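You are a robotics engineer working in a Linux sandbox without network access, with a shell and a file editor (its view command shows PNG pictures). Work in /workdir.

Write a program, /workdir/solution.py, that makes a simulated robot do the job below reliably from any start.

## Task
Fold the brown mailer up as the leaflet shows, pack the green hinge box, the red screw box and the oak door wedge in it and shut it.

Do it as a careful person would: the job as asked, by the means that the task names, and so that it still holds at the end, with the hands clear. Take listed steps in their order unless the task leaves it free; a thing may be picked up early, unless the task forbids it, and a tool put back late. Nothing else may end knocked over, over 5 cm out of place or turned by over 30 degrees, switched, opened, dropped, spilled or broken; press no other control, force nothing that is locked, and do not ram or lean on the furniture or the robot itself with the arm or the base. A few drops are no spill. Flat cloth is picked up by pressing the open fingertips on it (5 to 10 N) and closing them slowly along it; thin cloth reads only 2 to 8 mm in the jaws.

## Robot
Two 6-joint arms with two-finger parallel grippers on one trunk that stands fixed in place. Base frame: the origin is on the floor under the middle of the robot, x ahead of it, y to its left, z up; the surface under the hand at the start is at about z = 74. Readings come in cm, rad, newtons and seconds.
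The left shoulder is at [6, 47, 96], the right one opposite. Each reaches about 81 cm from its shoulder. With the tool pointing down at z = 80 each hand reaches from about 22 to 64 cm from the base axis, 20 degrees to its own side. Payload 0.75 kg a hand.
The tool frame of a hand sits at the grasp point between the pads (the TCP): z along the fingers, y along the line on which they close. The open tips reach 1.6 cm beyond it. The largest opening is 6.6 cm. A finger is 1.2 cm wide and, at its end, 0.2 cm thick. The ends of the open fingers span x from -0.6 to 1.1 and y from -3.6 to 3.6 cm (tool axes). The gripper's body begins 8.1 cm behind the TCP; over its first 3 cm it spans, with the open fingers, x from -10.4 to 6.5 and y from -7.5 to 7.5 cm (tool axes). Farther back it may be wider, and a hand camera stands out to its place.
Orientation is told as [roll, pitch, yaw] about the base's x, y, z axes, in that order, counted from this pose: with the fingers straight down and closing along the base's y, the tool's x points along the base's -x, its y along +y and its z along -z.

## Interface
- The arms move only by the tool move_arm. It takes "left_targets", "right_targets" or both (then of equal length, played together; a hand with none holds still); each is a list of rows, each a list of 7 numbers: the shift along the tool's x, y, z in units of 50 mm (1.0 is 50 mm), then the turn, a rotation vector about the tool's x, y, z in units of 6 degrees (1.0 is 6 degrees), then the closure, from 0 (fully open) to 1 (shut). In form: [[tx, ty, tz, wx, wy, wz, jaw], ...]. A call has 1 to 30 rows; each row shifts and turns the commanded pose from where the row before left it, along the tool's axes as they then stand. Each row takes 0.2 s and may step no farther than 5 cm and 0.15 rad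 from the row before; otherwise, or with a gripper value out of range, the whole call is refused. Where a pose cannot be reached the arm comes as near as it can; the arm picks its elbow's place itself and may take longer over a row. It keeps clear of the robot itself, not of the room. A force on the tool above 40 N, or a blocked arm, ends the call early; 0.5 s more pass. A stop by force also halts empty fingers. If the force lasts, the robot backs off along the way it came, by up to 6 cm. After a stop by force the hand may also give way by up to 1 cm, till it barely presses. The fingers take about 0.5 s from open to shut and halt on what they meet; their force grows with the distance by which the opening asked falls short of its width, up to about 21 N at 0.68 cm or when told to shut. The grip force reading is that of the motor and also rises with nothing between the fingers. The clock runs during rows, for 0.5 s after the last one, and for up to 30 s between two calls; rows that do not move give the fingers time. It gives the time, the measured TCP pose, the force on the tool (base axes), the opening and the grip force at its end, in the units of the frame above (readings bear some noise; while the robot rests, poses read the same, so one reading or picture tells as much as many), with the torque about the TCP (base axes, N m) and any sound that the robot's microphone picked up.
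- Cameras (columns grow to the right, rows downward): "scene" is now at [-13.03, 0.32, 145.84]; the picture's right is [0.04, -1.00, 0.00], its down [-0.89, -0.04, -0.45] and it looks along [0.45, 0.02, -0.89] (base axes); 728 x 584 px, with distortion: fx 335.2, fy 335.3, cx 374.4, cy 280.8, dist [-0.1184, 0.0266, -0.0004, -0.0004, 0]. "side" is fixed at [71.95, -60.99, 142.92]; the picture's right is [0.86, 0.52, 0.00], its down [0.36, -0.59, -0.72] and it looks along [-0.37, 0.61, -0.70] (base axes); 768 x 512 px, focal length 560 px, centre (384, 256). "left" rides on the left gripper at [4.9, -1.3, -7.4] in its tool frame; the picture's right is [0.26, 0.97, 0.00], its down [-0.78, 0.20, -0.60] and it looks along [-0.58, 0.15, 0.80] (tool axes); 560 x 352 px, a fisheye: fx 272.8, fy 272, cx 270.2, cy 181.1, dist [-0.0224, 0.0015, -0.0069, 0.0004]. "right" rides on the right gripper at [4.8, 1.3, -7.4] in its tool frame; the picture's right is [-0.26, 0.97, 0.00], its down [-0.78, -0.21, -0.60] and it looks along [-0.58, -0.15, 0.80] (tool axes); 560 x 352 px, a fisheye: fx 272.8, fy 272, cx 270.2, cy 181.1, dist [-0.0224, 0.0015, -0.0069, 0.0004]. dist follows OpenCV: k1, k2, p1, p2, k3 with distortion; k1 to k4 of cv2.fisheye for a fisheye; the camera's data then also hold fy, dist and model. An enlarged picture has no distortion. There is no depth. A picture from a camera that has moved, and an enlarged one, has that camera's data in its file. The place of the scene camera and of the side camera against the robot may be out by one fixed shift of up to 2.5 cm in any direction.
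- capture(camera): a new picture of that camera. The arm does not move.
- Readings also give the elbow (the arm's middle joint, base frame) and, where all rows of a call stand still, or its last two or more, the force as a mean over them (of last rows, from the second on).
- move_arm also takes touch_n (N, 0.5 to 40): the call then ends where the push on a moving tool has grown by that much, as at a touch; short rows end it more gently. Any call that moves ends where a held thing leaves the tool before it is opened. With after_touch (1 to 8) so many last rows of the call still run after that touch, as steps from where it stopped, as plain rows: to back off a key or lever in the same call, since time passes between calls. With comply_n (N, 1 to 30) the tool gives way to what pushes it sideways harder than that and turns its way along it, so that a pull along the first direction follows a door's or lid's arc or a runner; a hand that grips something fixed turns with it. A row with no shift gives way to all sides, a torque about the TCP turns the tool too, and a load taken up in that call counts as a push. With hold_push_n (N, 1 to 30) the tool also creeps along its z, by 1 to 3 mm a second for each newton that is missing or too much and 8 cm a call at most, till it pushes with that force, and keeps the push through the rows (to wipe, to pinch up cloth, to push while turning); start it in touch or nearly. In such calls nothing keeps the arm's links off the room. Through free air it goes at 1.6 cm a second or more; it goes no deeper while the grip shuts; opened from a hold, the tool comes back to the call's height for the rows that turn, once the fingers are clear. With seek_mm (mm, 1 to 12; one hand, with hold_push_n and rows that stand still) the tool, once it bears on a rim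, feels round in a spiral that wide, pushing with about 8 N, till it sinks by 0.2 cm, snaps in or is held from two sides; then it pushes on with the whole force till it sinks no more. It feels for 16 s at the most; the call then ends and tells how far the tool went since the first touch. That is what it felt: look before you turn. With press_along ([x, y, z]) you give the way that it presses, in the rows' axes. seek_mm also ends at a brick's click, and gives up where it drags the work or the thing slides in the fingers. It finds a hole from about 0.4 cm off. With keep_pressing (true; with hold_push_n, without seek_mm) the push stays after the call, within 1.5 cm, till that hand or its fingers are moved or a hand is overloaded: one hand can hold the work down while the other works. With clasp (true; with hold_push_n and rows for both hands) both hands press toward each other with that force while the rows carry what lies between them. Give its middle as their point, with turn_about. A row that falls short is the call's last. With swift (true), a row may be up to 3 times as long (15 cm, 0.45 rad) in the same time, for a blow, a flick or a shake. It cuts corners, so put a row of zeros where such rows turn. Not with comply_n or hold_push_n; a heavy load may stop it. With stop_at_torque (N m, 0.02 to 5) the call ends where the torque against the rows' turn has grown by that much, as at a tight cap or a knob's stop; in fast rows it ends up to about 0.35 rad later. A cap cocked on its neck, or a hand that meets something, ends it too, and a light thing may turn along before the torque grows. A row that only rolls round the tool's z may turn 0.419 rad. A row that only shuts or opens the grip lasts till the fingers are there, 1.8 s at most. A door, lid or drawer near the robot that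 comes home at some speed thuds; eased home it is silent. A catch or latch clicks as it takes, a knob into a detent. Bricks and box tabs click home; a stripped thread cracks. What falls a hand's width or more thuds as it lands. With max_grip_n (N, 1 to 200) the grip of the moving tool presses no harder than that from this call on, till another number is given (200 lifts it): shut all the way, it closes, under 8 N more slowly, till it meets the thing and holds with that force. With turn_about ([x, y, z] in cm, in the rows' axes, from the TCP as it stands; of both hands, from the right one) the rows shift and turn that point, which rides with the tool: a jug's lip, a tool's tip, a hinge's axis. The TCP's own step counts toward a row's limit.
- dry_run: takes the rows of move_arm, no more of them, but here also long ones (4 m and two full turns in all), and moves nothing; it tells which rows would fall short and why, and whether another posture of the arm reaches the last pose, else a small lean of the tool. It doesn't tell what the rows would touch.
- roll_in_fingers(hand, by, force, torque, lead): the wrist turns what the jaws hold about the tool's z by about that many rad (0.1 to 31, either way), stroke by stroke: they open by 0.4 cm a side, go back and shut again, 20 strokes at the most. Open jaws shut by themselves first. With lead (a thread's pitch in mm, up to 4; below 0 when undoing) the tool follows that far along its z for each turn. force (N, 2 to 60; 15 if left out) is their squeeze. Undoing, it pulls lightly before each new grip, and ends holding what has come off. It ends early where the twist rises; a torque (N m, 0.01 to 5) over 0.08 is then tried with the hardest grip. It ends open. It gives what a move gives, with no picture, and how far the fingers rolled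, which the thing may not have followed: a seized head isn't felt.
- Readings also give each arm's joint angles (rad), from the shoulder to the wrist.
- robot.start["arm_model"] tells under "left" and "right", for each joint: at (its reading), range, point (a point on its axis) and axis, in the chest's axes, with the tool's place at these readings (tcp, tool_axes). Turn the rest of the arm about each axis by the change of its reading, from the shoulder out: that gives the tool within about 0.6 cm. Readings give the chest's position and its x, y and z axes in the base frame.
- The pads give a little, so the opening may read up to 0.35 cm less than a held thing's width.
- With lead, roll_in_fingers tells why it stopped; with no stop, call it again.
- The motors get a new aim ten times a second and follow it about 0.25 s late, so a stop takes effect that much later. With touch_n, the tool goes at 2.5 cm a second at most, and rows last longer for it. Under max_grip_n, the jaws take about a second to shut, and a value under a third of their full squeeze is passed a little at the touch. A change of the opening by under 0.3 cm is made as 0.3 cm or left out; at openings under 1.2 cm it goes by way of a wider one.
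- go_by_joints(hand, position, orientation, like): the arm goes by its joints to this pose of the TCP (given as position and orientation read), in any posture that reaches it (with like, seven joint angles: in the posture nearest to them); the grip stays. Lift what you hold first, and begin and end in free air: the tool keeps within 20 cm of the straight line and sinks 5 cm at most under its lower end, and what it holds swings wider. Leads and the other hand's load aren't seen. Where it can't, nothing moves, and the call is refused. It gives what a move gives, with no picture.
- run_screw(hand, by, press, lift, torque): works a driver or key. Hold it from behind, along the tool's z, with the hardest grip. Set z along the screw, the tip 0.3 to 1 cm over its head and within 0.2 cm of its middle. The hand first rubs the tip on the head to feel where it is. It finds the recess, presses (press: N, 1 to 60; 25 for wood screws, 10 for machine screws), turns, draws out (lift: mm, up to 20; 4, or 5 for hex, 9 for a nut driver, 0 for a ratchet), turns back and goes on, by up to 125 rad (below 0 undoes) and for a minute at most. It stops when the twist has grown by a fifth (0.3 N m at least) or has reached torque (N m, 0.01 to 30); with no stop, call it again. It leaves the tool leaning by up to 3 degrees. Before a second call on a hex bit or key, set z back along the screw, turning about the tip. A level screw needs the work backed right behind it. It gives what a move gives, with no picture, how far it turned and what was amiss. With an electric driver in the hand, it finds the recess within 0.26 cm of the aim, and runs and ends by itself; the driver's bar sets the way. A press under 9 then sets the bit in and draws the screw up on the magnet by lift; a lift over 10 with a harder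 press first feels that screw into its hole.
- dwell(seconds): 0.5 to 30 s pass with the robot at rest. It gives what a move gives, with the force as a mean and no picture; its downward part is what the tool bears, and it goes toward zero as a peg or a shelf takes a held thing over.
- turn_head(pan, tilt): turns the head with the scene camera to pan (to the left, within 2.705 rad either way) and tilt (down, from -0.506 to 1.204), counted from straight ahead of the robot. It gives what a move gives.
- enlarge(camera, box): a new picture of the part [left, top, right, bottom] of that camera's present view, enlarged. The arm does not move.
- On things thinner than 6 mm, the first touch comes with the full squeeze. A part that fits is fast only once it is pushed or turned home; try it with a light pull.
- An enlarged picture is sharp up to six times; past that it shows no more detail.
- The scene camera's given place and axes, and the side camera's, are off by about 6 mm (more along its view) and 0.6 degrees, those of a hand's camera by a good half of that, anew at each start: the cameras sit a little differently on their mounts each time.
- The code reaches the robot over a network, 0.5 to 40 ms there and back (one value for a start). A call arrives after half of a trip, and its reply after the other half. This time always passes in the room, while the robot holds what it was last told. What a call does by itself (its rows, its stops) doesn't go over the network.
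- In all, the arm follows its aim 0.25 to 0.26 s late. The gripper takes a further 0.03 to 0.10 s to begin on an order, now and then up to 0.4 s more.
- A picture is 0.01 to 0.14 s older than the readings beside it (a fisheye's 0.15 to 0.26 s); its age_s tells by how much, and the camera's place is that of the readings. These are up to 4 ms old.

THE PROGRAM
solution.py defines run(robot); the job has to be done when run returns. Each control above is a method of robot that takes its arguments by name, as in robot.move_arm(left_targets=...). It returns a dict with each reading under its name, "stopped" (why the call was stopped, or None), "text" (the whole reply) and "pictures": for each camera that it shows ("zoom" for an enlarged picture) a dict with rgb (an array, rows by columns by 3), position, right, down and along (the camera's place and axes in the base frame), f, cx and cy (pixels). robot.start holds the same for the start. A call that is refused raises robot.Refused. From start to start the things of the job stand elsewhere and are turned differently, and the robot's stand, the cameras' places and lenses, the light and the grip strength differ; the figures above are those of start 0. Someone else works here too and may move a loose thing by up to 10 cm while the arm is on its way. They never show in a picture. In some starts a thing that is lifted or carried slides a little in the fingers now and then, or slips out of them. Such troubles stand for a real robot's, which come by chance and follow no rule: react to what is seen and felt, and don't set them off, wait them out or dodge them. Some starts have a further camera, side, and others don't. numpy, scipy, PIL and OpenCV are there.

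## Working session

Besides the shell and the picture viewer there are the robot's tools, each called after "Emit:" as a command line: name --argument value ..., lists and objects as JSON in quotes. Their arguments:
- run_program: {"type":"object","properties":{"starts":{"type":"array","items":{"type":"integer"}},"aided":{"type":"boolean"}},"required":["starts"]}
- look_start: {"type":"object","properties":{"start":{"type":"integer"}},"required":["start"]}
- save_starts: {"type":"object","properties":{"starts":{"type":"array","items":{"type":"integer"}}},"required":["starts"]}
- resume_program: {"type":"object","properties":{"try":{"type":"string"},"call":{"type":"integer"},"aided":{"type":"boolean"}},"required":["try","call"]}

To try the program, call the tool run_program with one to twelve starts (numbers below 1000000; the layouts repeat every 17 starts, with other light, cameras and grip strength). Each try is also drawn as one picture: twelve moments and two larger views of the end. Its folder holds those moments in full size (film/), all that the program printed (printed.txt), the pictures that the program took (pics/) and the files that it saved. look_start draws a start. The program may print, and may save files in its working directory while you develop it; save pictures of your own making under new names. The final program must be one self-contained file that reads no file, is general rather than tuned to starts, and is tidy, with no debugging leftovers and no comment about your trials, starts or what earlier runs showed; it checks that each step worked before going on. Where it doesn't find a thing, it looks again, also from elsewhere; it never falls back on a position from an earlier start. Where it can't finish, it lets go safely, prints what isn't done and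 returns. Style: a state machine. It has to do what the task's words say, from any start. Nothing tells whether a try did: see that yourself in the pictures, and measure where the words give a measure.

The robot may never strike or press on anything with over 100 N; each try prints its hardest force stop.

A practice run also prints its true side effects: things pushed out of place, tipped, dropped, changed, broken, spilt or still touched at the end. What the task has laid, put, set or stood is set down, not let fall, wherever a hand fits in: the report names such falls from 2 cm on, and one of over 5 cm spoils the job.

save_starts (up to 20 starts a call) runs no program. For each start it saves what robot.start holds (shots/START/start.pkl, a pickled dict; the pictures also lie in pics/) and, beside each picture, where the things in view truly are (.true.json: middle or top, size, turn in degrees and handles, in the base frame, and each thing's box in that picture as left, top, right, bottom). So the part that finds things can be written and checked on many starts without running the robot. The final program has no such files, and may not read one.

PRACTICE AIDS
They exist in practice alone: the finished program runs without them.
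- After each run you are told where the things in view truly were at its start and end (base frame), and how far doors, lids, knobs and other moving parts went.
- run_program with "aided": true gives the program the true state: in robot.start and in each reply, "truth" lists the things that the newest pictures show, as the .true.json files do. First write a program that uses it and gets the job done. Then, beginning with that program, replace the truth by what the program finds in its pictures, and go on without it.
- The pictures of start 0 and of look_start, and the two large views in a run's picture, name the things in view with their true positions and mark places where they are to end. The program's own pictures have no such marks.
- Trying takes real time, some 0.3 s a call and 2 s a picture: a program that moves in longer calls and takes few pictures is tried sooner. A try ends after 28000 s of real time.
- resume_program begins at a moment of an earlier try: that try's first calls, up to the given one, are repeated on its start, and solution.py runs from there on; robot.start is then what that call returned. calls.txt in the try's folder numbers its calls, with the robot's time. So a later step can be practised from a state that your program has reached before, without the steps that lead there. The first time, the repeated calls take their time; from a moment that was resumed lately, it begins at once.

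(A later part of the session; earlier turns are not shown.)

```bash
cd /workdir; ls; wc -l src/*.py; cat src/p9_job.py
```

```text
__pycache__
an1.py
an2.py
an3.py
an4.py
an5.py
an6.py
an7.py
an8.py
cal18.pkl
cal4.pkl
cal6.pkl
calposes.pkl
cam.py
clr.py
crop.py
dev.py
devjob.py
dry.py
edit.py
ex_ear.py
ex_lid.py
ex_side.py
feas.py
fit0.py
geo0.py
harness.py
mont.py
old
pics
rp.sh
runs
shots
solution.py
src
srch.py
start0
t1.py
t10.py
t11.py
t12.py
t13.py
t14.py
t15.py
t16.py
t17.py
t18.py
t19.py
t2.py
t20.py
t21.py
t22.py
t3.py
t4.py
t5.py
t6.py
t7.py
t8.py
t9.py
v
  101 src/p0_head.py
  204 src/p1_arm.py
  139 src/p2_card.py
  144 src/p3_room.py
  202 src/p4_eyes.py
   70 src/p5_calibrate.py
   80 src/p6_table.py
   51 src/p7_sight.py
  131 src/p8_bench.py
  509 src/p9_job.py
 1631 total
# --------------------------------------------------------------------------
# The job
# --------------------------------------------------------------------------

BLANK_MIDDLE = vec(0, 4.8, 0)   # the blank turns within 25 cm of this point
WORK_WIDTH = 36                 # the hands need the table this far to either side
BACK_WALL_PLACE = Place(39.2, 0.5, SQUARE + 2)
LOWER, UPPER = vec(1, 0, -1), vec(-1, 0, 1)
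ENDS = {"front": -1, "back": 1}


def strip_point(wall, roll, along, under=0.15):
    """A point on a side's inner wall, its outer wall being raised and itself rolled by the given angles."""
    ridge = vec(FLOOR_X, 0, CARD / 2) + (RIDGE_X - FLOOR_X) * slope(wall) + (INNER_X - RIDGE_X) * slope(wall + roll / 2)
    return ridge + along * slope(wall + roll) - under * slope(wall + roll + 90)


def astride(pitch, lean=0):
    """Tool axes with the jaws closing across a side wall."""
    return aim(180, pitch, 90) @ about_y(lean)


def lid_folds(lid, wing=0, tuck=0):
    return {"back wall": 90, "lid": lid - 90, "left lid wing": wing, "right lid wing": wing, "tuck flap": tuck}


class Job(Bench):
    """The state machine: next_state chooses from what was last seen, and each state does one step."""

    def __init__(self, robot):
        super().__init__(robot)
        self.first_place = self.work_place = None
        self.items, self.packed = {}, []
        self.tries = Counter()

    def next_state(self):
        if self.mailer is None:
            return self.survey,
        if self.sight.arm_errors is None:
            return self.calibrate,
        return self.next_fold() or self.next_to_pack() or self.next_at_lid()

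    def next_fold(self):
        mailer, folds = self.mailer, self.mailer.folds
        flat = [hand for hand in HANDS if mailer.roll(hand) + folds[f"{hand} outer wall"] < 8]
        ears = [(hand, end) for hand in HANDS[::-1] for end in ENDS if folds[f"{hand} {end} ear"] < 72]
        if len(flat) == 2:
            for item, place in self.items.items():
                if abs(place.y) < WORK_WIDTH:
                    return self.set_aside, item
            if folds["back wall"] < 22:
                if not mailer.near(self.first_place, 2.5, 6):
                    return self.place_blank,
                return (self.lift_wing if folds["left lid wing"] < 11 else self.raise_lid),
            place, leeway = ((BACK_WALL_PLACE, (1.2, 4)) if folds["back wall"] < 83 and folds["front wall"] < 12 else
                             (self.work_place, (1.8, 6) if folds["front wall"] < 55 else (3, 12)))
            if not mailer.near(place, *leeway):
                return self.slide_blank, place
        if len(ears) == 4:
            if folds["back wall"] < 83 and folds["front wall"] < 12:
                return self.fold_back_wall,
            if folds["front wall"] < 72:
                return (self.lift_front_wall if folds["front wall"] < 12 else self.fold_front_wall),
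        if ears:
            return self.fold_ear, *ears[0]
        for hand in HANDS:
            if hand in flat:
                return self.curl_side, hand
            if folds[f"{hand} outer wall"] < 24:
                return self.raise_side, hand
        if min(map(mailer.roll, HANDS)) < 168:
            if folds["back wall"] < 85 and self.tries["straighten_back_wall",] <= self.tries["roll_sides",]:
                return self.straighten_back_wall,
            return self.roll_sides,
        for hand in HANDS:
            if not self.tries["press_ridge", hand]:
                return self.press_ridge, hand
        return None

    def next_to_pack(self):
        return next(((self.pack, item) for item in ITEMS if item not in self.packed), None)

    def next_at_lid(self):
        folds, lid = self.mailer.folds, self.mailer.lid_angle()
        if min(folds[f"{hand} lid wing"] for hand in HANDS) < 75 or lid < 112:
            return self.fold_wings,
        if folds["tuck flap"] < 30:
            return self.crease_tuck_flap,
        if folds["tuck flap"] < 75:
            return self.tuck_in,
        return (self.press_lid,) if lid < 175 else None

    # Getting ready

    def survey(self):
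        """Find the blank, the leaflet, the table's edge and the things to pack."""
        self.stand_aside()
        tries = self.tries["survey",] - 1
        self.body.note(self.body.robot.turn_head(pan=0.2 * (0, 1, -1)[tries % 3], tilt=0.95))
        blank = self.sight.find_blank()
        if blank is None:
            raise Trouble("the blank is not to be seen")
        view = TopView(self.sight.whole, blank)
        self.room.mailer, self.room.leaflet_x = blank, view.leaflet_foot()
        self.first_place = Place(np.clip(self.room.leaflet_x - 30.5, 31.5, 37), 0, SQUARE)
        self.work_place = Place(max(39.5, view.near_edge() + 14.5), 0.5, SQUARE + 2)

    def stand_aside(self):
        self.room.travel({hand: parked(hand, (28, 46, 97)) for hand in HANDS})

    def calibrate(self):
        """Show the blank to both hands' cameras from many postures."""
        x, y, _ = self.mailer.origin + self.mailer.axes @ BLANK_MIDDLE
        frame, shots = Place(np.clip(x - 5, 34, 42), np.clip(y, -6, 6), SQUARE), []
        self.room.floor = TABLE_Z + 2.5
        for hand in HANDS:
            for tip, angles in CALIBRATION_VIEWS:
                try:
                    self.travel({hand: Spot(vec(*tip), aim(*angles), FULL_GAP)}, frame)
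                except Trouble:
                    continue
                self.body.dwell(0.5)
                shots.append(self.sight.shot(hand))
            self.stand_aside()
        self.room.floor = TABLE_Z + 1.0
        before, self.room.mailer = self.mailer, self.sight.find_blank()
        if self.mailer is None or not self.mailer.near(before, 0.3, 1):
            raise Trouble("the blank has been moved")
        self.room.mailer = self.sight.calibrate(shots, self.mailer)
        self.find_items()

    def place_blank(self):
        """Turn and slide the flat blank till its lid points away from the robot."""
        turn = np.clip(wrap(SQUARE - self.mailer.yaw), -64, 64)
        start, goal = (Place(*(place.origin + place.axes @ BLANK_MIDDLE)[:2], SQUARE + sign * turn / 2)
                       for place, sign in ((self.mailer, -1), (self.first_place, 1)))
        self.drag(Spot(vec(9, 0, CARD), aim(180, 80)), start, goal)

    def slide_blank(self, place):
        self.drag(Spot(vec(11.5, -2.2, CARD), aim(180, 80)), self.mailer, place)

    # Back and front walls

    def lift_wing(self):
        """Bend one wing of the lid up a little, to get a finger under it."""
        self.lift_edge(LEFT, Spot(vec(3, 18.3, CARD), aim(150, 65), 4), 4,
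                       vec(WING_X, 18.5, 0), OUTWARD, WING_END - WING_X, astride(76), 55)
        self.let_go(RIGHT, 0, 0, 5)
        self.expect({"left lid wing": 20})

    def raise_lid(self):
        """Take the lid by that wing and swing it up with the back wall, so that a finger fits behind them."""
        def at(angle, force=0):
            folds = {"back wall": angle, "right lid wing": np.interp(angle, [0, 110], [40, 5])}
            tip, turn = on_panel("right lid wing", folds, 10.9, 15.9)
            return Spot(tip, turn @ aim(180 + angle / 5.6, 0, -90), push=about_x(angle) @ UP * force)

        under = Spot(vec(10.7, 15.9, 0.75), aim(180, 40, -90), 5, OUTWARD)
        self.hold(RIGHT, Spot(vec(-1, -3.3, CARD), aim(90, 66), 4), 12, 5, under.moved(6, 0, 2.5))
        self.move({LEFT: [under.moved(4.3, 0, 0), under.moved(2.3, 0, -0.15), under]}, 0.8)
        self.move({LEFT: [under.moved(0, 0, 0.75).opened(0)]}, 0.15)
        self.pinch(LEFT)
        self.move({LEFT: [at(angle, 1 + angle / 50) for angle in range(5, 111, 5)]}, 1.2, 0.12)
        self.body.dwell(7)
        self.move({LEFT: [at(angle) for angle in range(105, 54, -5)]}, 1.5, 0.14)
        self.body.grip(LEFT, 5)
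        self.move({LEFT: [at(55).opened(5).backed(7)]}, 2.0)
        self.let_go(RIGHT, 0, 0, 5)
        self.expect({"back wall": 52, "left lid wing": 17})

    def pinch(self, *hands):
        self.move({hand: [self.spot(hand).opened(0)] * 3 for hand in hands})
        if not all(0.08 < self.arms[hand].width < 0.7 for hand in hands):
            raise Trouble("the jaws hold no card")

    def fold_back_wall(self):
        """Push the back wall far over from behind, so that it springs back to upright."""
        def at(angle, radius, azimuth, pitch, force=0):
            tip = about_x(angle) @ vec(6, radius, -0.45) + vec(0, FLOOR_Y, CARD / 2)
            return Spot(tip, aim(180 + azimuth, pitch), push=about_x(angle) @ UP * force)

        rows = ramp([(25, 11, 5, 8, 0), (45, 11, 6, 8, 0), (65, 9, 14, 13, 1.5), (90, 6.2, 22, 22, 4),
                     (110, 5.4, 22, 30, 5), (125, 5.4, 22, 33, 7), (150, 5.4, 22, 38, 11)], 5,
                    max(30, self.mailer.folds["back wall"] - 12))
        self.hold(RIGHT, Spot(vec(-1, -4.3, CARD), aim(102, 48), 4), 12, 4.5, at(*rows[0]).moved(11, 0, 0))
        self.move({LEFT: [at(*rows[0])]}, 2.0)
        self.move({LEFT: [at(*row) for row in rows]}, 1.0, 0.12)
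        self.body.dwell(2)
        held = self.spot(RIGHT)
        self.move({RIGHT: [held, held.moved(0, 0, 1), held.moved(10, 0, 1.5), Spot(vec(23, -3, 4), aim(170, 60), 4)]}, 1.5)
        self.move({LEFT: [at(148 + 3 * self.tries["fold_back_wall",], *rows[-1, 1:4], 9)]})
        self.body.dwell(8)
        behind = at(62, 6, 22, 25)
        self.move({LEFT: [at(*row[:4]) for row in rows[::-1] if row[0] > 95] + [behind, behind.moved(11, 0, 1)]}, 1.5)
        self.expect({"back wall": 87, "lid": -11, "left back ear": -12, "right back ear": -12})

    def lift_front_wall(self):
        self.lift_edge(LEFT, EDGE_HOLD, 1.9,
                       vec(-4, -FLOOR_Y, 0), FRONT, 6.4, aim(90, 78, -90), 67)
        self.let_go(RIGHT, 2, 0, 1.5)
        self.expect({"front wall": 30})

    def fold_front_wall(self):
        """Push the front wall far over with the outer finger."""
        def at(angle, out, height, gap, force):
            return Spot(vec(-2, -FLOOR_Y - out, height), about_y(18) @ aim(90, 78, -90), gap, FRONT,
                        about_x(-angle) @ UP * force)

        rows = ramp([(5, 7.2, 1, WIDE, 0), (25, 5.3, 1, WIDE, 0), (45, 3.8, 2.7, WIDE, 2), (73, 1.25, 4.2, WIDE, 3.5),
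                     (90, 0.1, 4.7, 3, 4), (110, -1.5, 4.5, 2.5, 5), (125, -2.6, 4, 2.5, 7), (150, -4.1, 2.6, 2.5, 10)], 5,
                    np.clip(self.mailer.folds["front wall"] - 28, 5, 45))
        first = at(*rows[0, :4], 0)
        self.hold(RIGHT, EDGE_HOLD, 16, 1.9, first.moved(0, 0, 4.5))
        self.move({LEFT: [first] + [at(*row) for row in rows],
                   RIGHT: [self.spot(RIGHT).pushing(0, -1, -16)]}, 0.8)
        self.body.dwell(8)
        self.move({LEFT: [at(*row[:3], 3.5, 0) for row in rows[::-1] if row[0] > 72] + [at(70, 2.2, 9, 3.5, 0)]}, 1.5)
        self.let_go(RIGHT, 2, 0, 1.5)
        self.expect({"front wall": 88, "left front ear": -18, "right front ear": -18})

    # Ears and sides

    def fold_ear(self, hand, end):
        """Sweep an ear inward with one finger and pinch it against its wall with the other."""
        s, wall = ENDS[end], self.mailer.folds[f"{end} wall"]
        ear = min(0, self.mailer.folds[f"{hand} {end} ear"])
        axes, inner = aim(180, 33) if s > 0 else aim(184, 38), vec(0, -s, 0)

        def at(angle, wall, outer, force):
            along, across = vec(0, s * cos(wall), sin(wall)), vec(0, -s * sin(wall), cos(wall))
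            radial, ahead = (cos(a) * OUTWARD + sin(a) * across for a in (angle, angle + 90))
            x, y, _ = vec(EAR_X, s * FLOOR_Y, 0) + 1.5 * along + 3.3 * radial - 0.25 * ahead
            return Spot(vec(x, y, 1.6), axes, np.clip(outer - s * y, 0, WIDE), inner, force * ahead * [1, 1, 0])

        behind = Spot(vec(12.4, s * (8.2 + 3.5 * cos(wall) - 5.3 * sin(ear)), 1.6), axes, 0.9, inner)
        self.hold(OTHER[hand], FLOOR_HOLD, 12, 8.5, behind.moved(4.4, 0, 0.4))
        self.move({hand: [behind]}, 2.0)
        rows = ramp([(ear, wall, 9.3, 0), (45, wall, 9.3, 1), (100, wall, 9.2, 2), (125, wall + 4, 7.4, 1.5),
                     (150, 88, 5.85, 0)], 10)
        self.move({hand: [at(*row) for row in rows]}, 0.8)
        self.body.dwell(8)
        self.move({hand: [Spot(vec(x, s * 5.85, 1.6), axes, gap, -inner)
                          for x, gap in ((6.5, 2.6), (7.2, 3.3), (9, 3.5), (12, 3.5), (16.5, 3.5))]}, 0.8)
        self.let_go(OTHER[hand], 0, 0, 8.5)
        self.expect({f"{hand} {end} ear": 88})

    def curl_side(self, hand):
        """Bend the end of a side up a little, to get a finger under it."""
        self.lift_edge(hand, FLOOR_HOLD, 8.5, vec(INNER_X, -0.7, 0), OUTWARD, STRIP_X - INNER_X, astride(74), 49)
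        self.let_go(OTHER[hand], 0, 0, 8.5)
        self.expect({f"{hand} inner wall": 10, f"{hand} wall top": 5})

    def raise_side(self, hand):
        """Lift a side from below, so that its outer wall stays well off the table."""
        under = Spot(vec(21.9, 0, 0), astride(48), WIDE, LOWER)
        landed = self.hold(OTHER[hand], FLOOR_HOLD, 16, 8.5, under.moved(2.5, 0, 2.5), under.moved(2.2, 0, 0))
        under = under.at_height(landed[hand].tip[2] + 0.25)
        self.move({hand: [under.moved(1.5, 0, 0), under]})
        rows = ramp([(0, 18, 4.8, 0, 48, WIDE), (5, 35, 4, 1, 48, WIDE), (15, 45, 3.3, 1.5, 48, WIDE),
                     (35, 50, 3, 2, 48, WIDE), (70, 55, 3, 2.5, 35, 4.5)], 5)
        path = [Spot(strip_point(wall, roll, along, 0.2), astride(pitch), gap, LOWER, force * slope(wall + roll + 90))
                for wall, roll, along, force, pitch, gap in rows]
        self.move({hand: path}, 0.8)
        self.body.dwell(6)
        self.move({hand: path[:3:-2] + [under.moved(0.3, 0, 4), under.moved(4.3, 0, 5)]}, 1.2)
        self.let_go(OTHER[hand], 0, 0, 8.5)
        self.expect({f"{hand} outer wall": 36, f"{hand} inner wall": 12, f"{hand} wall top": 3})

    def straighten_back_wall(self):
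        """Push the back wall upright again, or its ears stand too high for the inner walls to roll over."""
        def at(angle, force=0):
            tip, _ = on_panel("lid", {"back wall": angle, "lid": self.mailer.folds["lid"]}, 5.5, LID_Y + 3, 0.45)
            return Spot(tip, aim(202, 25), push=FRONT * force)

        behind = at(self.mailer.folds["back wall"] - 12)
        self.hold(RIGHT, Spot(vec(0, -1, CARD), aim(-90, 100), 4), 14, 8.5, behind.moved(11, 0, 2))
        self.move({LEFT: [behind, at(90, 1), at(99, 2.5)]})
        self.body.dwell(3)
        self.move({LEFT: [at(90), at(68), at(68).moved(11, 1, 2)]})
        self.let_go(RIGHT, 0, 0, 8.5)
        self.expect({"back wall": 86})

    def roll_sides(self):
        """Raise both outer walls and roll the inner walls over the ears, down to their slots."""
        def at(_, wall, roll, along, pitch, lean, play, inward, downward):
            tip = strip_point(wall, roll, along)
            gap = np.clip((FLOOR_X + CARD / 2 + play - tip[0]) / sin(pitch), 0, WIDE) if wall > 85 else WIDE
            return Spot(tip, astride(pitch, lean), gap, UPPER, vec(-inward, 0, -downward))

        rows = ramp([(0, 34, 15, 3, 35, 0, 3, 0, 0), (4, 60, 22, 3, 35, 0, 3, 1.5, -0.5),
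                     (8, 86, 40, 3, 35, 0, 1.5, 2.5, 1.5), (11, 88, 70, 2.8, 50, 0, 0.4, 2, 4),
                     (14, 88, 95, 2.7, 70, -3, 0, 0, 6), (17, 88, 115, 2.8, 81, -18, 0, 0, 7),
                     (20, 88, 135, 3, 84, -24, -0.1, 0, 8), (24, 89, 165, 3.5, 88, -25, -0.2, 0, 8),
                     (26, 90, 180, 4.2, 90, -25, -0.1, 0, 8)], 1)
        self.approach(both(Spot(vec(21, 0, 8), astride(35), 5, UPPER)))
        self.move(both([at(*row) for row in rows]), 0.8, 0.06)
        self.move(both([at(*rows[-1])] * 4))
        back = [at(*row[:6], 1, 0, 0) for row in rows[:13:-2]]
        self.move(both(back[:1] * 3))
        self.move(both(back + [back[-1].moved(4, 0, 5)]))
        self.expect({f"{hand} {panel}": 90 for hand in HANDS for panel in ("outer wall", "wall top", "inner wall")})

    def press_ridge(self, hand):
        """Press the top of a side down till the tabs of its inner wall sit in their slots."""
        top = Spot(vec(8.85, -2.2, 6.65), aim(180, 88), 2)
        self.approach({hand: top.moved(0, 0, 2.5)})
        for force in (8, 18):
            self.move({hand: [top, top.pushing(0, 0, -force)]}, 0.7)
        self.move({hand: [top, top.moved(0, 0, 2.5)]})

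    # Packing

    def find_items(self):
        self.stand_aside()
        view = TopView(self.sight.scene(), self.mailer)
        found = {item: view.find(item, view.x < self.room.leaflet_x) for item in ITEMS if item not in self.packed}
        self.items = {item: place for item, place in found.items() if place}

    def grasp_way(self, hand, place, gap):
        """The way point that takes a thing lying at a place by its long sides."""
        arm, options = self.arms[hand], []
        for lean, turn in itertools.product((0, 8, -8, 15, -15), (0, 180)):
            tip = vec(0.13 * cos(turn), 0, max(0.45, 0.15 + gap / 2 * sin(abs(lean))))
            way = place.way(Spot(tip, about_x(lean) @ aim(turn, 106), gap))
            q = arm.posture(way)
            if q is not None:
                room = deck_distance(arm_points(arm, q - arm.offset, gap))
                options.append((-min(room, 1), abs(lean), abs(q[5] - SIGN[hand]), way))
        if not options:
            raise Trouble(f"the {hand} hand cannot reach {np.round(place.origin)}")
        return min(options, key=lambda option: option[:3])[3]

    def pick(self, item):
        """Take a thing off the table; gives the hand and the way point at which it was taken."""
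        if item not in self.items:
            raise Trouble(f"the {item.name} is not to be seen")
        place, gap = self.items[item], min(FULL_GAP, item.size[1] + 2.4)
        hand = LEFT if place.y > 0 else RIGHT
        for _ in range(3):
            way = self.grasp_way(hand, place, gap)
            self.room.travel({hand: way._replace(p=way.p + 6 * UP, gap=FULL_GAP)})
            self.body.dwell(0.5)
            view = TopView(self.sight.hand(hand), self.mailer)
            before, place = place, view.find(item, np.hypot(view.x - place.x, view.y - place.y) < 17)
            if place is None:
                raise Trouble(f"the {item.name} is not under the hand")
            if np.linalg.norm(place.origin - before.origin) < 1.5 and abs(wrap(place.yaw - before.yaw, 180)) < 15:
                break
        way = self.grasp_way(hand, place, gap)
        self.room.travel({hand: way._replace(p=way.p + 3.5 * UP)})
        self.body.move({hand: [way]}, 1.2)
        self.body.grip(hand, 0)
        if not 0.8 < self.arms[hand].width < item.size[1] + 0.5:
            raise Trouble(f"the jaws missed the {item.name}")
        return hand, way._replace(gap=0)

    def set_aside(self, item):
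        """Put a thing that lies where the hands have to work further out."""
        place = self.items[item]
        taken = [other.origin for name, other in self.items.items() if name != item]
        spots = [Place(x, y * np.sign(place.y), 0) for y in (42, 47, 52) for x in range(int(self.work_place.x) - 8, 54, 2)]
        goal = min(spots, key=lambda spot: np.linalg.norm(spot.origin - place.origin) + 10 * sum(
            max(0, 11 - np.linalg.norm(spot.origin - other)) for other in taken))
        hand, start = self.pick(item)
        end = self.grasp_way(hand, goal, 0)
        self.body.move({hand: [start._replace(p=start.p + 3 * UP)]}, carrying=True)
        self.room.travel({hand: end._replace(p=end.p + 3 * UP)})
        self.body.move({hand: [end]}, 1.0, carrying=True)
        self.body.grip(hand, FULL_GAP)
        self.body.move({hand: [end._replace(p=end.p + 5 * UP, gap=FULL_GAP)]})
        self.find_items()

    def pack(self, item):
        """Lay a thing on the floor of the box."""
        self.find_items()
        hand, start = self.pick(item)
        self.body.move({hand: [start._replace(p=start.p + 9 * UP)]}, carrying=True)
        x, width = item.slot * SIGN[hand], self.arms[hand].width
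        tilt = -12 * np.sign(x) * (abs(x) > 2)
        down = Spot(vec(x, 0.4, CARD + 0.45 + width / 2 * sin(abs(tilt))), about_y(tilt) @ aim(-90, 106))
        rise = about_y(tilt) @ UP
        self.approach({hand: down.moved(*9 * rise)})
        if self.arms[hand].width < width - 0.5:
            raise Trouble(f"the {item.name} has slipped out")
        self.move({hand: [down.moved(*rise), down.moved(*0.1 * rise)]}, 1.2, carrying=True)
        self.body.grip(hand, width + 0.8)
        self.move({hand: [down.opened(width + 0.8).moved(*9 * rise)]}, 1.5)
        self.packed.append(item)

    # The lid

    def fold_wings(self):
        """Fold both wings square and carry the lid down by them till they are inside the box."""
        def at(lid, wing, gap=0, out=0):
            tip, turn = on_panel("right lid wing", lid_folds(lid, wing), WING_X + 2.8, LID_Y + 7.2, out)
            return Spot(tip, turn @ aim(258, 0, 90), gap)

        lid = self.mailer.lid_angle()
        wings = {hand: self.mailer.folds[f"{hand} lid wing"] for hand in HANDS}
        self.approach({hand: at(lid, wings[hand], 4).backed(5) for hand in HANDS})
        self.move({hand: [at(lid, wings[hand], 4)] for hand in HANDS}, 1.2)
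        self.pinch(*HANDS)
        self.move({hand: [at(lid, wing) for wing in np.linspace(wings[hand], 92, 8)]
                   + [at(angle, 92) for angle in np.linspace(lid, 122, 6)] for hand in HANDS}, 1.0, 0.08)
        self.room.mailer = self.mailer.moved_to(Place(36.5, -1, SQUARE))
        self.move(both([at(angle, 91) for angle in (122, 130, 138, 143, 148)]), 1.0, 0.08)
        self.body.dwell(5)
        self.move(both([at(137, 89)]))
        self.move(both([at(137, 89, 2.2)] * 3))
        self.move(both([at(137, 89, 2.2).backed(4.5), at(135, 80, 2.2, 4).backed(7)]), 1.5)
        self.expect(lid_folds(128, 87))

    def hold_ridge(self, ready):
        """Hold the box by the top of its right side, the left hand standing ready."""
        top = Spot(vec(8.85, 2.4, 6.7), aim(180, 70), 3.5)
        self.approach({RIGHT: top.moved(2.7, 0, 1.3), LEFT: ready})
        self.move({RIGHT: [top.moved(0, 0, 0.9), top, top.pushing(-0.6, 0, -5), top.pushing(-1.7, 0, -14)]}, 0.7)
        if self.spot(RIGHT, measured=True).tip[2] < 6:
            raise Trouble("the hand slid off the side of the box")
        self.glance()

    def leave_ridge(self):
        spot = self.spot(RIGHT)
        self.move({RIGHT: [spot.moved(0.3, 0, 0), spot.moved(1.2, 0, 1.3), spot.moved(7, 0, 3.3)]})

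    def crease_tuck_flap(self):
        """Pinch the tuck flap from the side and turn it past square."""
        def at(tuck, gap=0):
            tip, turn = on_panel("tuck flap", lid_folds(lid, tuck=tuck), 6.4, TUCK_Y + 3.1)
            return Spot(tip, turn @ aim(180, 0, -90), gap)

        lid, tuck = self.mailer.lid_angle(), self.mailer.folds["tuck flap"]
        self.hold_ridge(at(tuck, 6).backed(6))
        self.move({LEFT: [at(tuck, 6)]}, 2.0)
        self.pinch(LEFT)
        self.move({LEFT: [at(angle) for angle in np.linspace(tuck, 102, 11)]})
        self.body.dwell(5)
        self.move({LEFT: [at(angle) for angle in (90, 75, 60, 48)]}, 1.5, 0.14)
        self.body.grip(LEFT, 2.5)
        self.move({LEFT: [at(48, 2.5).backed(9)]}, 2.0)
        self.leave_ridge()
        self.expect({"tuck flap": 47})

    def tuck_in(self):
        """Bend the tuck flap under with the lower finger and bring the lid down with the upper one."""
        def at(lid, tuck, pitch, play, force=0, downward=0, under=0.15):
            tip, flap = on_panel("tuck flap", lid_folds(lid, tuck=tuck), 1, TUCK_Y + 3.3, under)
            top, turn = on_panel("lid", lid_folds(lid), 1, TUCK_Y, 0.15)
            axes = aim(90, pitch, -90)
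            gap = abs((top - tip) @ turn[:, 2] / (axes[:, 1] @ turn[:, 2]))
            return Spot(tip, axes, min(WIDE, gap + play), -UP, force * flap[:, 2] + downward * turn[:, 2])

        lid, tuck = self.mailer.lid_angle(), self.mailer.folds["tuck flap"]
        self.hold_ridge(at(lid, tuck, 52, 2, under=2.2))
        self.move({LEFT: [at(lid, tuck, 54, 2, under=0.5)]})
        rows = [(lid + 2, tuck + 5, 56, 2, 1), (max(lid + 2, 134), 62, 57, 1.8, 2), (max(lid, 136), 74, 56, 1.5, 2.5),
                (138, 85, 55, 1.2, 3), (140, 98, 55, 0.6, 3.5), (141, 106, 55, 0.1, 4), (141, 114, 54, -0.1, 4, 1),
                (146, 114, 50, -0.1, 4, 2), (151, 114, 46, -0.1, 4, 2), (155, 113, 43, -0.1, 4, 2),
                (159, 112, 40, -0.1, 4, 2)]
        self.move({LEFT: [at(*row) for row in rows]}, 0.6)
        self.body.dwell(1)
        self.move({LEFT: [at(159, 112, 40, 0).backed(distance) for distance in (0, 6)]})
        self.leave_ridge()
        self.expect({"lid": 66, "tuck flap": 104})

    def press_lid(self):
        def at(lid, force=0, under=0.15):
            tip, _ = on_panel("lid", lid_folds(lid), 1, LID_Y + 9.3, under)
            return Spot(tip, aim(90, 65, -90), push=-force * UP)

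        lid = min(self.mailer.lid_angle(), 170)
        self.hold_ridge(at(lid, under=2.5))
        self.move({LEFT: [at(*row) for row in ramp([(lid, 0), (174, 4), (183, 7)], 5)]}, 0.6)
        self.leave_ridge()
        self.body.dwell(6)
        self.move({LEFT: [at(180), at(180, under=4)]}, 0.7)
        self.expect(lid_folds(180, 89, 88))

    # Running

    def back_off(self):
        """Let go and draw both hands back the way they point."""
        for hand, arm in self.arms.items():
            p, R = arm.pose()
            gap = min(FULL_GAP, arm.width + 2) if arm.width > arm.gap + 0.08 else arm.gap
            try:
                self.body.move({hand: [Way(p, R, gap, NO_PUSH)] * 3})
                self.body.move({hand: [Way(p - 6 * R[:, 2] + UP, R, gap, NO_PUSH)]})
            except Trouble as trouble:
                print(f"While backing off: {trouble}")

    def step(self, action, *arguments):
        try:
            action(*arguments)
        except Trouble as trouble:
            print(f"{action.__name__}: {trouble}")
            self.back_off()
        if self.sight.arm_errors is not None:
            self.inspect()

    def run(self):
        while state := self.next_state():
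            name = state[0].__name__, *state[1:]
            self.tries[name] += 1
            if self.tries[name] > 5:
                print("Not done:", name)
                break
            self.step(*state)
        self.stand_aside()
```

```bash
cd /workdir; cat src/p8_bench.py; cat src/p2_card.py
```

```text
# --------------------------------------------------------------------------
# Hands at the mailer
# --------------------------------------------------------------------------

WIDE = 6.5
SQUARE = -90                                                   # the yaw at which the lid lies away from the robot
FLOOR_HOLD = Spot(vec(2, -1.9, CARD), aim(180, 74), 1.4)
EDGE_HOLD = Spot(vec(8.9, 1.5, CARD), aim(180, 43), 2)
WATCH = Spot(vec(25, -2, 17), aim(180, 72), FULL_GAP)


def both(spots):
    return {hand: spots for hand in HANDS}


class Bench:
    """Moves told in the mailer's frame, and the knowledge of where it is."""

    def __init__(self, robot):
        self.body = Body(robot)
        self.arms, self.room, self.sight = self.body.arms, Room(self.body), Sight(self.body)

    @property
    def mailer(self):
        return self.room.mailer

    def expect(self, folds):
        self.room.mailer = self.mailer.folded(folds)

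    def glance(self):
        """Find the mailer's place anew while the hands are at it."""
        self.room.mailer = self.sight.track(self.mailer)

    def inspect(self):
        """Stand back and see how the mailer lies and is folded."""
        self.travel(both(WATCH), Place(np.clip(self.mailer.x, 33, 44), np.clip(self.mailer.y, -8, 8), SQUARE))
        self.body.dwell(0.5)
        for arm in self.arms.values():
            arm.trim()
        self.room.mailer = self.sight.inspect(self.mailer)

    def spot(self, hand, finger=None, measured=False):
        return self.mailer.spot(self.arms[hand], finger, measured)

    def move(self, spots, step=1.0, turn_step=0.1, frame=None, **options):
        """Move hands along straight lines through a list of spots each."""
        frame = frame or self.mailer
        self.body.move({hand: [frame.way(spot, hand) for spot in path] for hand, path in spots.items()},
                       step, turn_step, **options)

    def travel(self, spots, frame=None):
        self.room.travel({hand: (frame or self.mailer).way(spot, hand) for hand, spot in spots.items()})

    def approach(self, spots, frame=None):
        """Travel to the mailer and make sure that it is still there."""
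        before = self.mailer
        self.travel(spots, frame)
        self.glance()
        if not self.mailer.near(before, 1.5, 6):
            raise Trouble("the mailer has been moved")

    def land(self, spots, frame=None):
        """Lower fingertips till they bear on something; gives the spots at the heights reached."""
        frame, landed = frame or self.mailer, {}
        spots = {hand: spot.moved(0, 0, max(-1.05 * spot.axes[2, 0], 0.5 * spot.axes[2, 0])) for hand, spot in spots.items()}
        self.move({hand: [spot.moved(0, 0, 1)] for hand, spot in spots.items()}, 1.5, frame=frame)
        for depth in (0.45, 0.9, 1.35):
            self.move({hand: [spots[hand].moved(0, 0, -depth)] for hand in spots if hand not in landed}, 0.5, frame=frame)
            for hand, spot in spots.items():
                height = frame.spot(self.arms[hand], spot.finger, measured=True).tip[2]
                if hand not in landed and height > spot.tip[2] - depth + 0.35:
                    landed[hand] = spot.at_height(height)
            if len(landed) == len(spots):
                break
        if any(hand not in landed or abs(landed[hand].tip[2] - spot.tip[2]) > 0.9 for hand, spot in spots.items()):
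            raise Trouble("the fingertips did not meet what they should")
        return landed

    def hold(self, hand, spot, force, above, ready, to_land=None):
        """Press the mailer down with one hand, the other standing ready or landing as well."""
        self.approach({hand: spot.moved(0, 0, above), OTHER[hand]: ready})
        landed = self.land({hand: spot} | ({OTHER[hand]: to_land} if to_land else {}))
        self.move({hand: [landed[hand].pushing(0, 0, -force)]})
        self.glance()
        return landed

    def let_go(self, hand, *shift):
        spot = self.spot(hand)
        self.move({hand: [spot, spot.moved(0, 0, 0.8), spot.moved(*shift)]}, 2.0)

    def drag(self, spot, start, goal):
        """Slide the mailer under both hands, which go from one frame to another."""
        self.approach(both(spot.moved(0, 0, 4)), start)
        pressed = {hand: [spot.pushing(0, 0, -7)] for hand, spot in self.land(both(spot), start).items()}
        self.move(pressed, frame=start)
        turn = wrap(goal.yaw - start.yaw)
        frames = [Place(*(start.origin + (goal.origin - start.origin) * part)[:2], start.yaw + turn * part)
                  for part in np.linspace(0, 1, 2 + int(abs(turn) / 8))]
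        paths = {hand: [frame.way(pressed[hand][0], hand) for frame in frames] for hand in HANDS}
        self.body.move({hand: [way._replace(push=way.push + 4 * unit(way.p - last.p)) for last, way in zip(path, path[1:])]
                        for hand, path in paths.items()}, 1.0, 0.05)
        self.move({hand: [pressed[hand][0].pushing(0, 0, 0), spot.moved(0, 0, 4)] for hand in HANDS}, 2.0, frame=goal)
        x, y, _ = goal.origin + about_z(turn) @ (self.mailer.origin - start.origin)
        self.room.mailer = self.mailer.moved_to(Place(x, y, self.mailer.yaw + turn))

    def lift_edge(self, hand, holder, above, hinge, outward, length, axes, top):
        """Crease a panel that lies flat: the outer finger leans on its edge and takes it up by friction.

        The other hand holds the blank against that, and still does so at the end.
        """
        def at(angle, inward=0, upward=0, beyond=-0.3):
            tip = hinge + (length + beyond) * (outward * cos(angle) + UP * sin(angle))
            return Spot(tip, axes, WIDE, outward, UP * upward - outward * inward)

        other, outside = OTHER[hand], at(0, beyond=0.8)
        landed = self.hold(other, holder, 16, above, outside.moved(0, 0, 3), outside)
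        hinge, held = hinge + UP * landed[hand].tip[2], self.spot(other)

        def against(force):
            return held._replace(push=0.4 * force * outward * [-1, 1, 1] - 16 * UP)

        seating = [(5, -2), (6, 0), (6, 0), (6, 0), (4, -4), (4, -5), (7, -3)]
        self.move({hand: [at(0, *push) for push in seating], other: [against(push[0]) for push in seating]}, 0.4)
        angles = np.r_[1.5, 4, np.arange(7, top + 1, 6)]
        forces = 7 / np.maximum(cos(angles), 0.72)
        self.move({hand: [at(angle, force * cos(angle), min(angle / 15, 1.5) - 0.8 * force * sin(angle))
                          for angle, force in zip(angles, forces)]}, 0.7)
        self.body.dwell(4)
        self.move({hand: [at(top - 10, 4), at(top - 20, 2), at(top - 30), at(0, beyond=2).moved(0, 0, 2.5)],
                   other: [against(0)]})
        return landed[hand].tip[2]
# --------------------------------------------------------------------------
# The mailer
# --------------------------------------------------------------------------

CARD = 0.3
FLOOR_X, FLOOR_Y = 9.58, 5.65
EAR_X, RIDGE_X, INNER_X, STRIP_X = 9.23, 15.89, 16.57, 22.7
LID_Y, TUCK_Y, END_Y = 11.94, 22.9, 28.8
WING_X, WING_END = 8.43, 13.84
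WALL = 6.28

# A panel of the flat blank: the panel it hangs on, a point and the axis of its crease, and its outline.
Panel = namedtuple("Panel", "parent point axis outline")


def make_panels():
    def flip(outline, x, y):
        return [(u * x, v * y) for u, v in outline]

    def whole(half):
        return half + flip(half, -1, 1)[::-1]

    ear = [(EAR_X, 6.03), (14.2, 6.03), (14.47, 6.33), (14.47, 10.23), (12.0, 11.62), (EAR_X, 11.83)]
    wing = [(WING_X, 12.26), (9.7, 12.45), (11.1, 13.35), (12.42, 14.82), (WING_END, 16.75), (WING_END, 20.36),
            (WING_X, 22.42)]
    inner = [(INNER_X, 5.42), (STRIP_X, 5.17), (STRIP_X, 4.03), (22.95, 3.9), (22.95, 2.03), (STRIP_X, 1.9)]
    panels = {
        "floor": (None, (0, 0), (0, 0), whole([(FLOOR_X, -FLOOR_Y), (FLOOR_X, FLOOR_Y)])),
        "front wall": ("floor", (0, -FLOOR_Y), (-1, 0),
                       whole([(EAR_X, -FLOOR_Y), (EAR_X, -12.05), (1.06, -12.05), (0.86, -11.4), (0.4, -11.04)])),
        "back wall": ("floor", (0, FLOOR_Y), (1, 0), whole([(EAR_X, FLOOR_Y), (EAR_X, LID_Y)])),
        "lid": ("back wall", (0, LID_Y), (1, 0), whole([(WING_X, LID_Y), (WING_X, TUCK_Y)])),
        "tuck flap": ("lid", (0, TUCK_Y), (1, 0),
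                      whole([(8.0, TUCK_Y), (8.0, 26.75), (7.75, 27.75), (7.0, 28.5), (6.0, END_Y)])),
    }
    for hand, s in SIGN.items():
        for name, parent, x, outline in (
                ("front ear", "front wall", EAR_X, flip(ear, 1, -1)),
                ("back ear", "back wall", EAR_X, ear),
                ("lid wing", "lid", WING_X, wing),
                ("outer wall", "floor", FLOOR_X, [(FLOOR_X, -5.83), (RIDGE_X, -5.83), (RIDGE_X, 5.83), (FLOOR_X, 5.83)]),
                ("wall top", f"{hand} outer wall", RIDGE_X,
                 [(RIDGE_X, -5.43), (INNER_X, -5.42), (INNER_X, 5.42), (RIDGE_X, 5.43)]),
                ("inner wall", f"{hand} wall top", INNER_X, inner + flip(inner, 1, -1)[::-1])):
            panels[f"{hand} {name}"] = (parent, (s * x, 0), (0, -s), flip(outline, s, 1))
    return {name: Panel(parent, vec(*point, CARD / 2), vec(*axis, 0), np.c_[outline, np.full(len(outline), CARD / 2)])
            for name, (parent, point, axis, outline) in panels.items()}


PANELS = make_panels()


class Spot(namedtuple("Spot", "tip axes gap finger push", defaults=(0.0, None, NO_PUSH))):
    """Where the fingertips are to be in a thing's frame, written for the right hand.

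    With finger (a direction) the tip is that of the finger on that side, else the middle between both.
    """

    def moved(self, x, y, z):
        return self._replace(tip=self.tip + vec(x, y, z))

    def at_height(self, z):
        return self._replace(tip=vec(*self.tip[:2], z))

    def backed(self, distance):
        return self._replace(tip=self.tip - distance * self.axes[:, 2])

    def pushing(self, x, y, z):
        return self._replace(push=vec(x, y, z))

    def opened(self, gap):
        return self._replace(gap=gap)


class Place:
    """A frame on the table."""

    def __init__(self, x, y, yaw):
        self.x, self.y, self.yaw = x, y, yaw
        self.origin, self.axes = vec(x, y, TABLE_Z), about_z(yaw)

    def near(self, other, distance, turn):
        return np.linalg.norm(self.origin - other.origin) < distance and abs(wrap(self.yaw - other.yaw)) < turn

    def way(self, spot, hand=RIGHT):
        """The way point for a spot, which is mirrored for the left hand."""
        side = 0 if spot.finger is None else np.sign(spot.axes[:, 1] @ spot.finger)
        tcp = spot.tip - spot.axes @ vec(0, side * spot.gap / 2, TIP)
        turn = self.axes * [SIGN[hand], 1, 1]
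        return Way(self.origin + turn @ tcp, turn @ spot.axes * [1, SIGN[hand], 1], spot.gap, turn @ spot.push)

    def spot(self, arm, finger=None, measured=False):
        """The spot that an arm was sent to, or at which it is measured."""
        (p, R), gap = (arm.pose(), arm.width) if measured else (arm.pose(arm.q), arm.gap)
        back = (self.axes * [SIGN[arm.name], 1, 1]).T
        axes = back @ R * [1, SIGN[arm.name], 1]
        side = 0 if finger is None else np.sign(axes[:, 1] @ finger)
        return Spot(back @ (p - self.origin) + axes @ vec(0, side * gap / 2, TIP), axes, arm.gap, finger)


class Mailer(Place):
    """Where the mailer lies and how far its creases are folded."""

    def __init__(self, x, y, yaw, folds=None):
        super().__init__(x, y, yaw)
        self.folds = {name: 0.0 for name in PANELS if name != "floor"} | dict(folds or {})

    def folded(self, folds):
        return Mailer(self.x, self.y, self.yaw, self.folds | folds)

    def moved_to(self, place):
        return Mailer(place.x, place.y, place.yaw, self.folds)

    def frames(self):
        """For each panel, the turn and shift that take it from the flat blank to the base frame."""
        out = {"floor": (self.axes, self.origin)}
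        for name, panel in PANELS.items():
            if panel.parent:
                turn, shift = out[panel.parent]
                fold = rot(panel.axis * np.radians(self.folds[name]))
                out[name] = turn @ fold, shift + turn @ (panel.point - fold @ panel.point)
        return out

    def outlines(self):
        return {name: PANELS[name].outline @ turn.T + shift for name, (turn, shift) in self.frames().items()}

    def lid_angle(self):
        """The lid's angle from the table behind the box: 90 upright, 180 shut."""
        return self.folds["back wall"] + self.folds["lid"]

    def roll(self, hand):
        """How far an inner wall is turned from its outer wall: 180 when rolled over."""
        return self.folds[f"{hand} wall top"] + self.folds[f"{hand} inner wall"]


def on_panel(name, folds, x, y, under=0.0):
    """Where a point of the flat blank comes to in the mailer's frame, and how its panel is turned."""
    turn, shift = Mailer(0, 0, 0, folds).frames()[name]
    return turn @ vec(x, y, CARD / 2 - under) + shift - TABLE_Z * UP, turn
```

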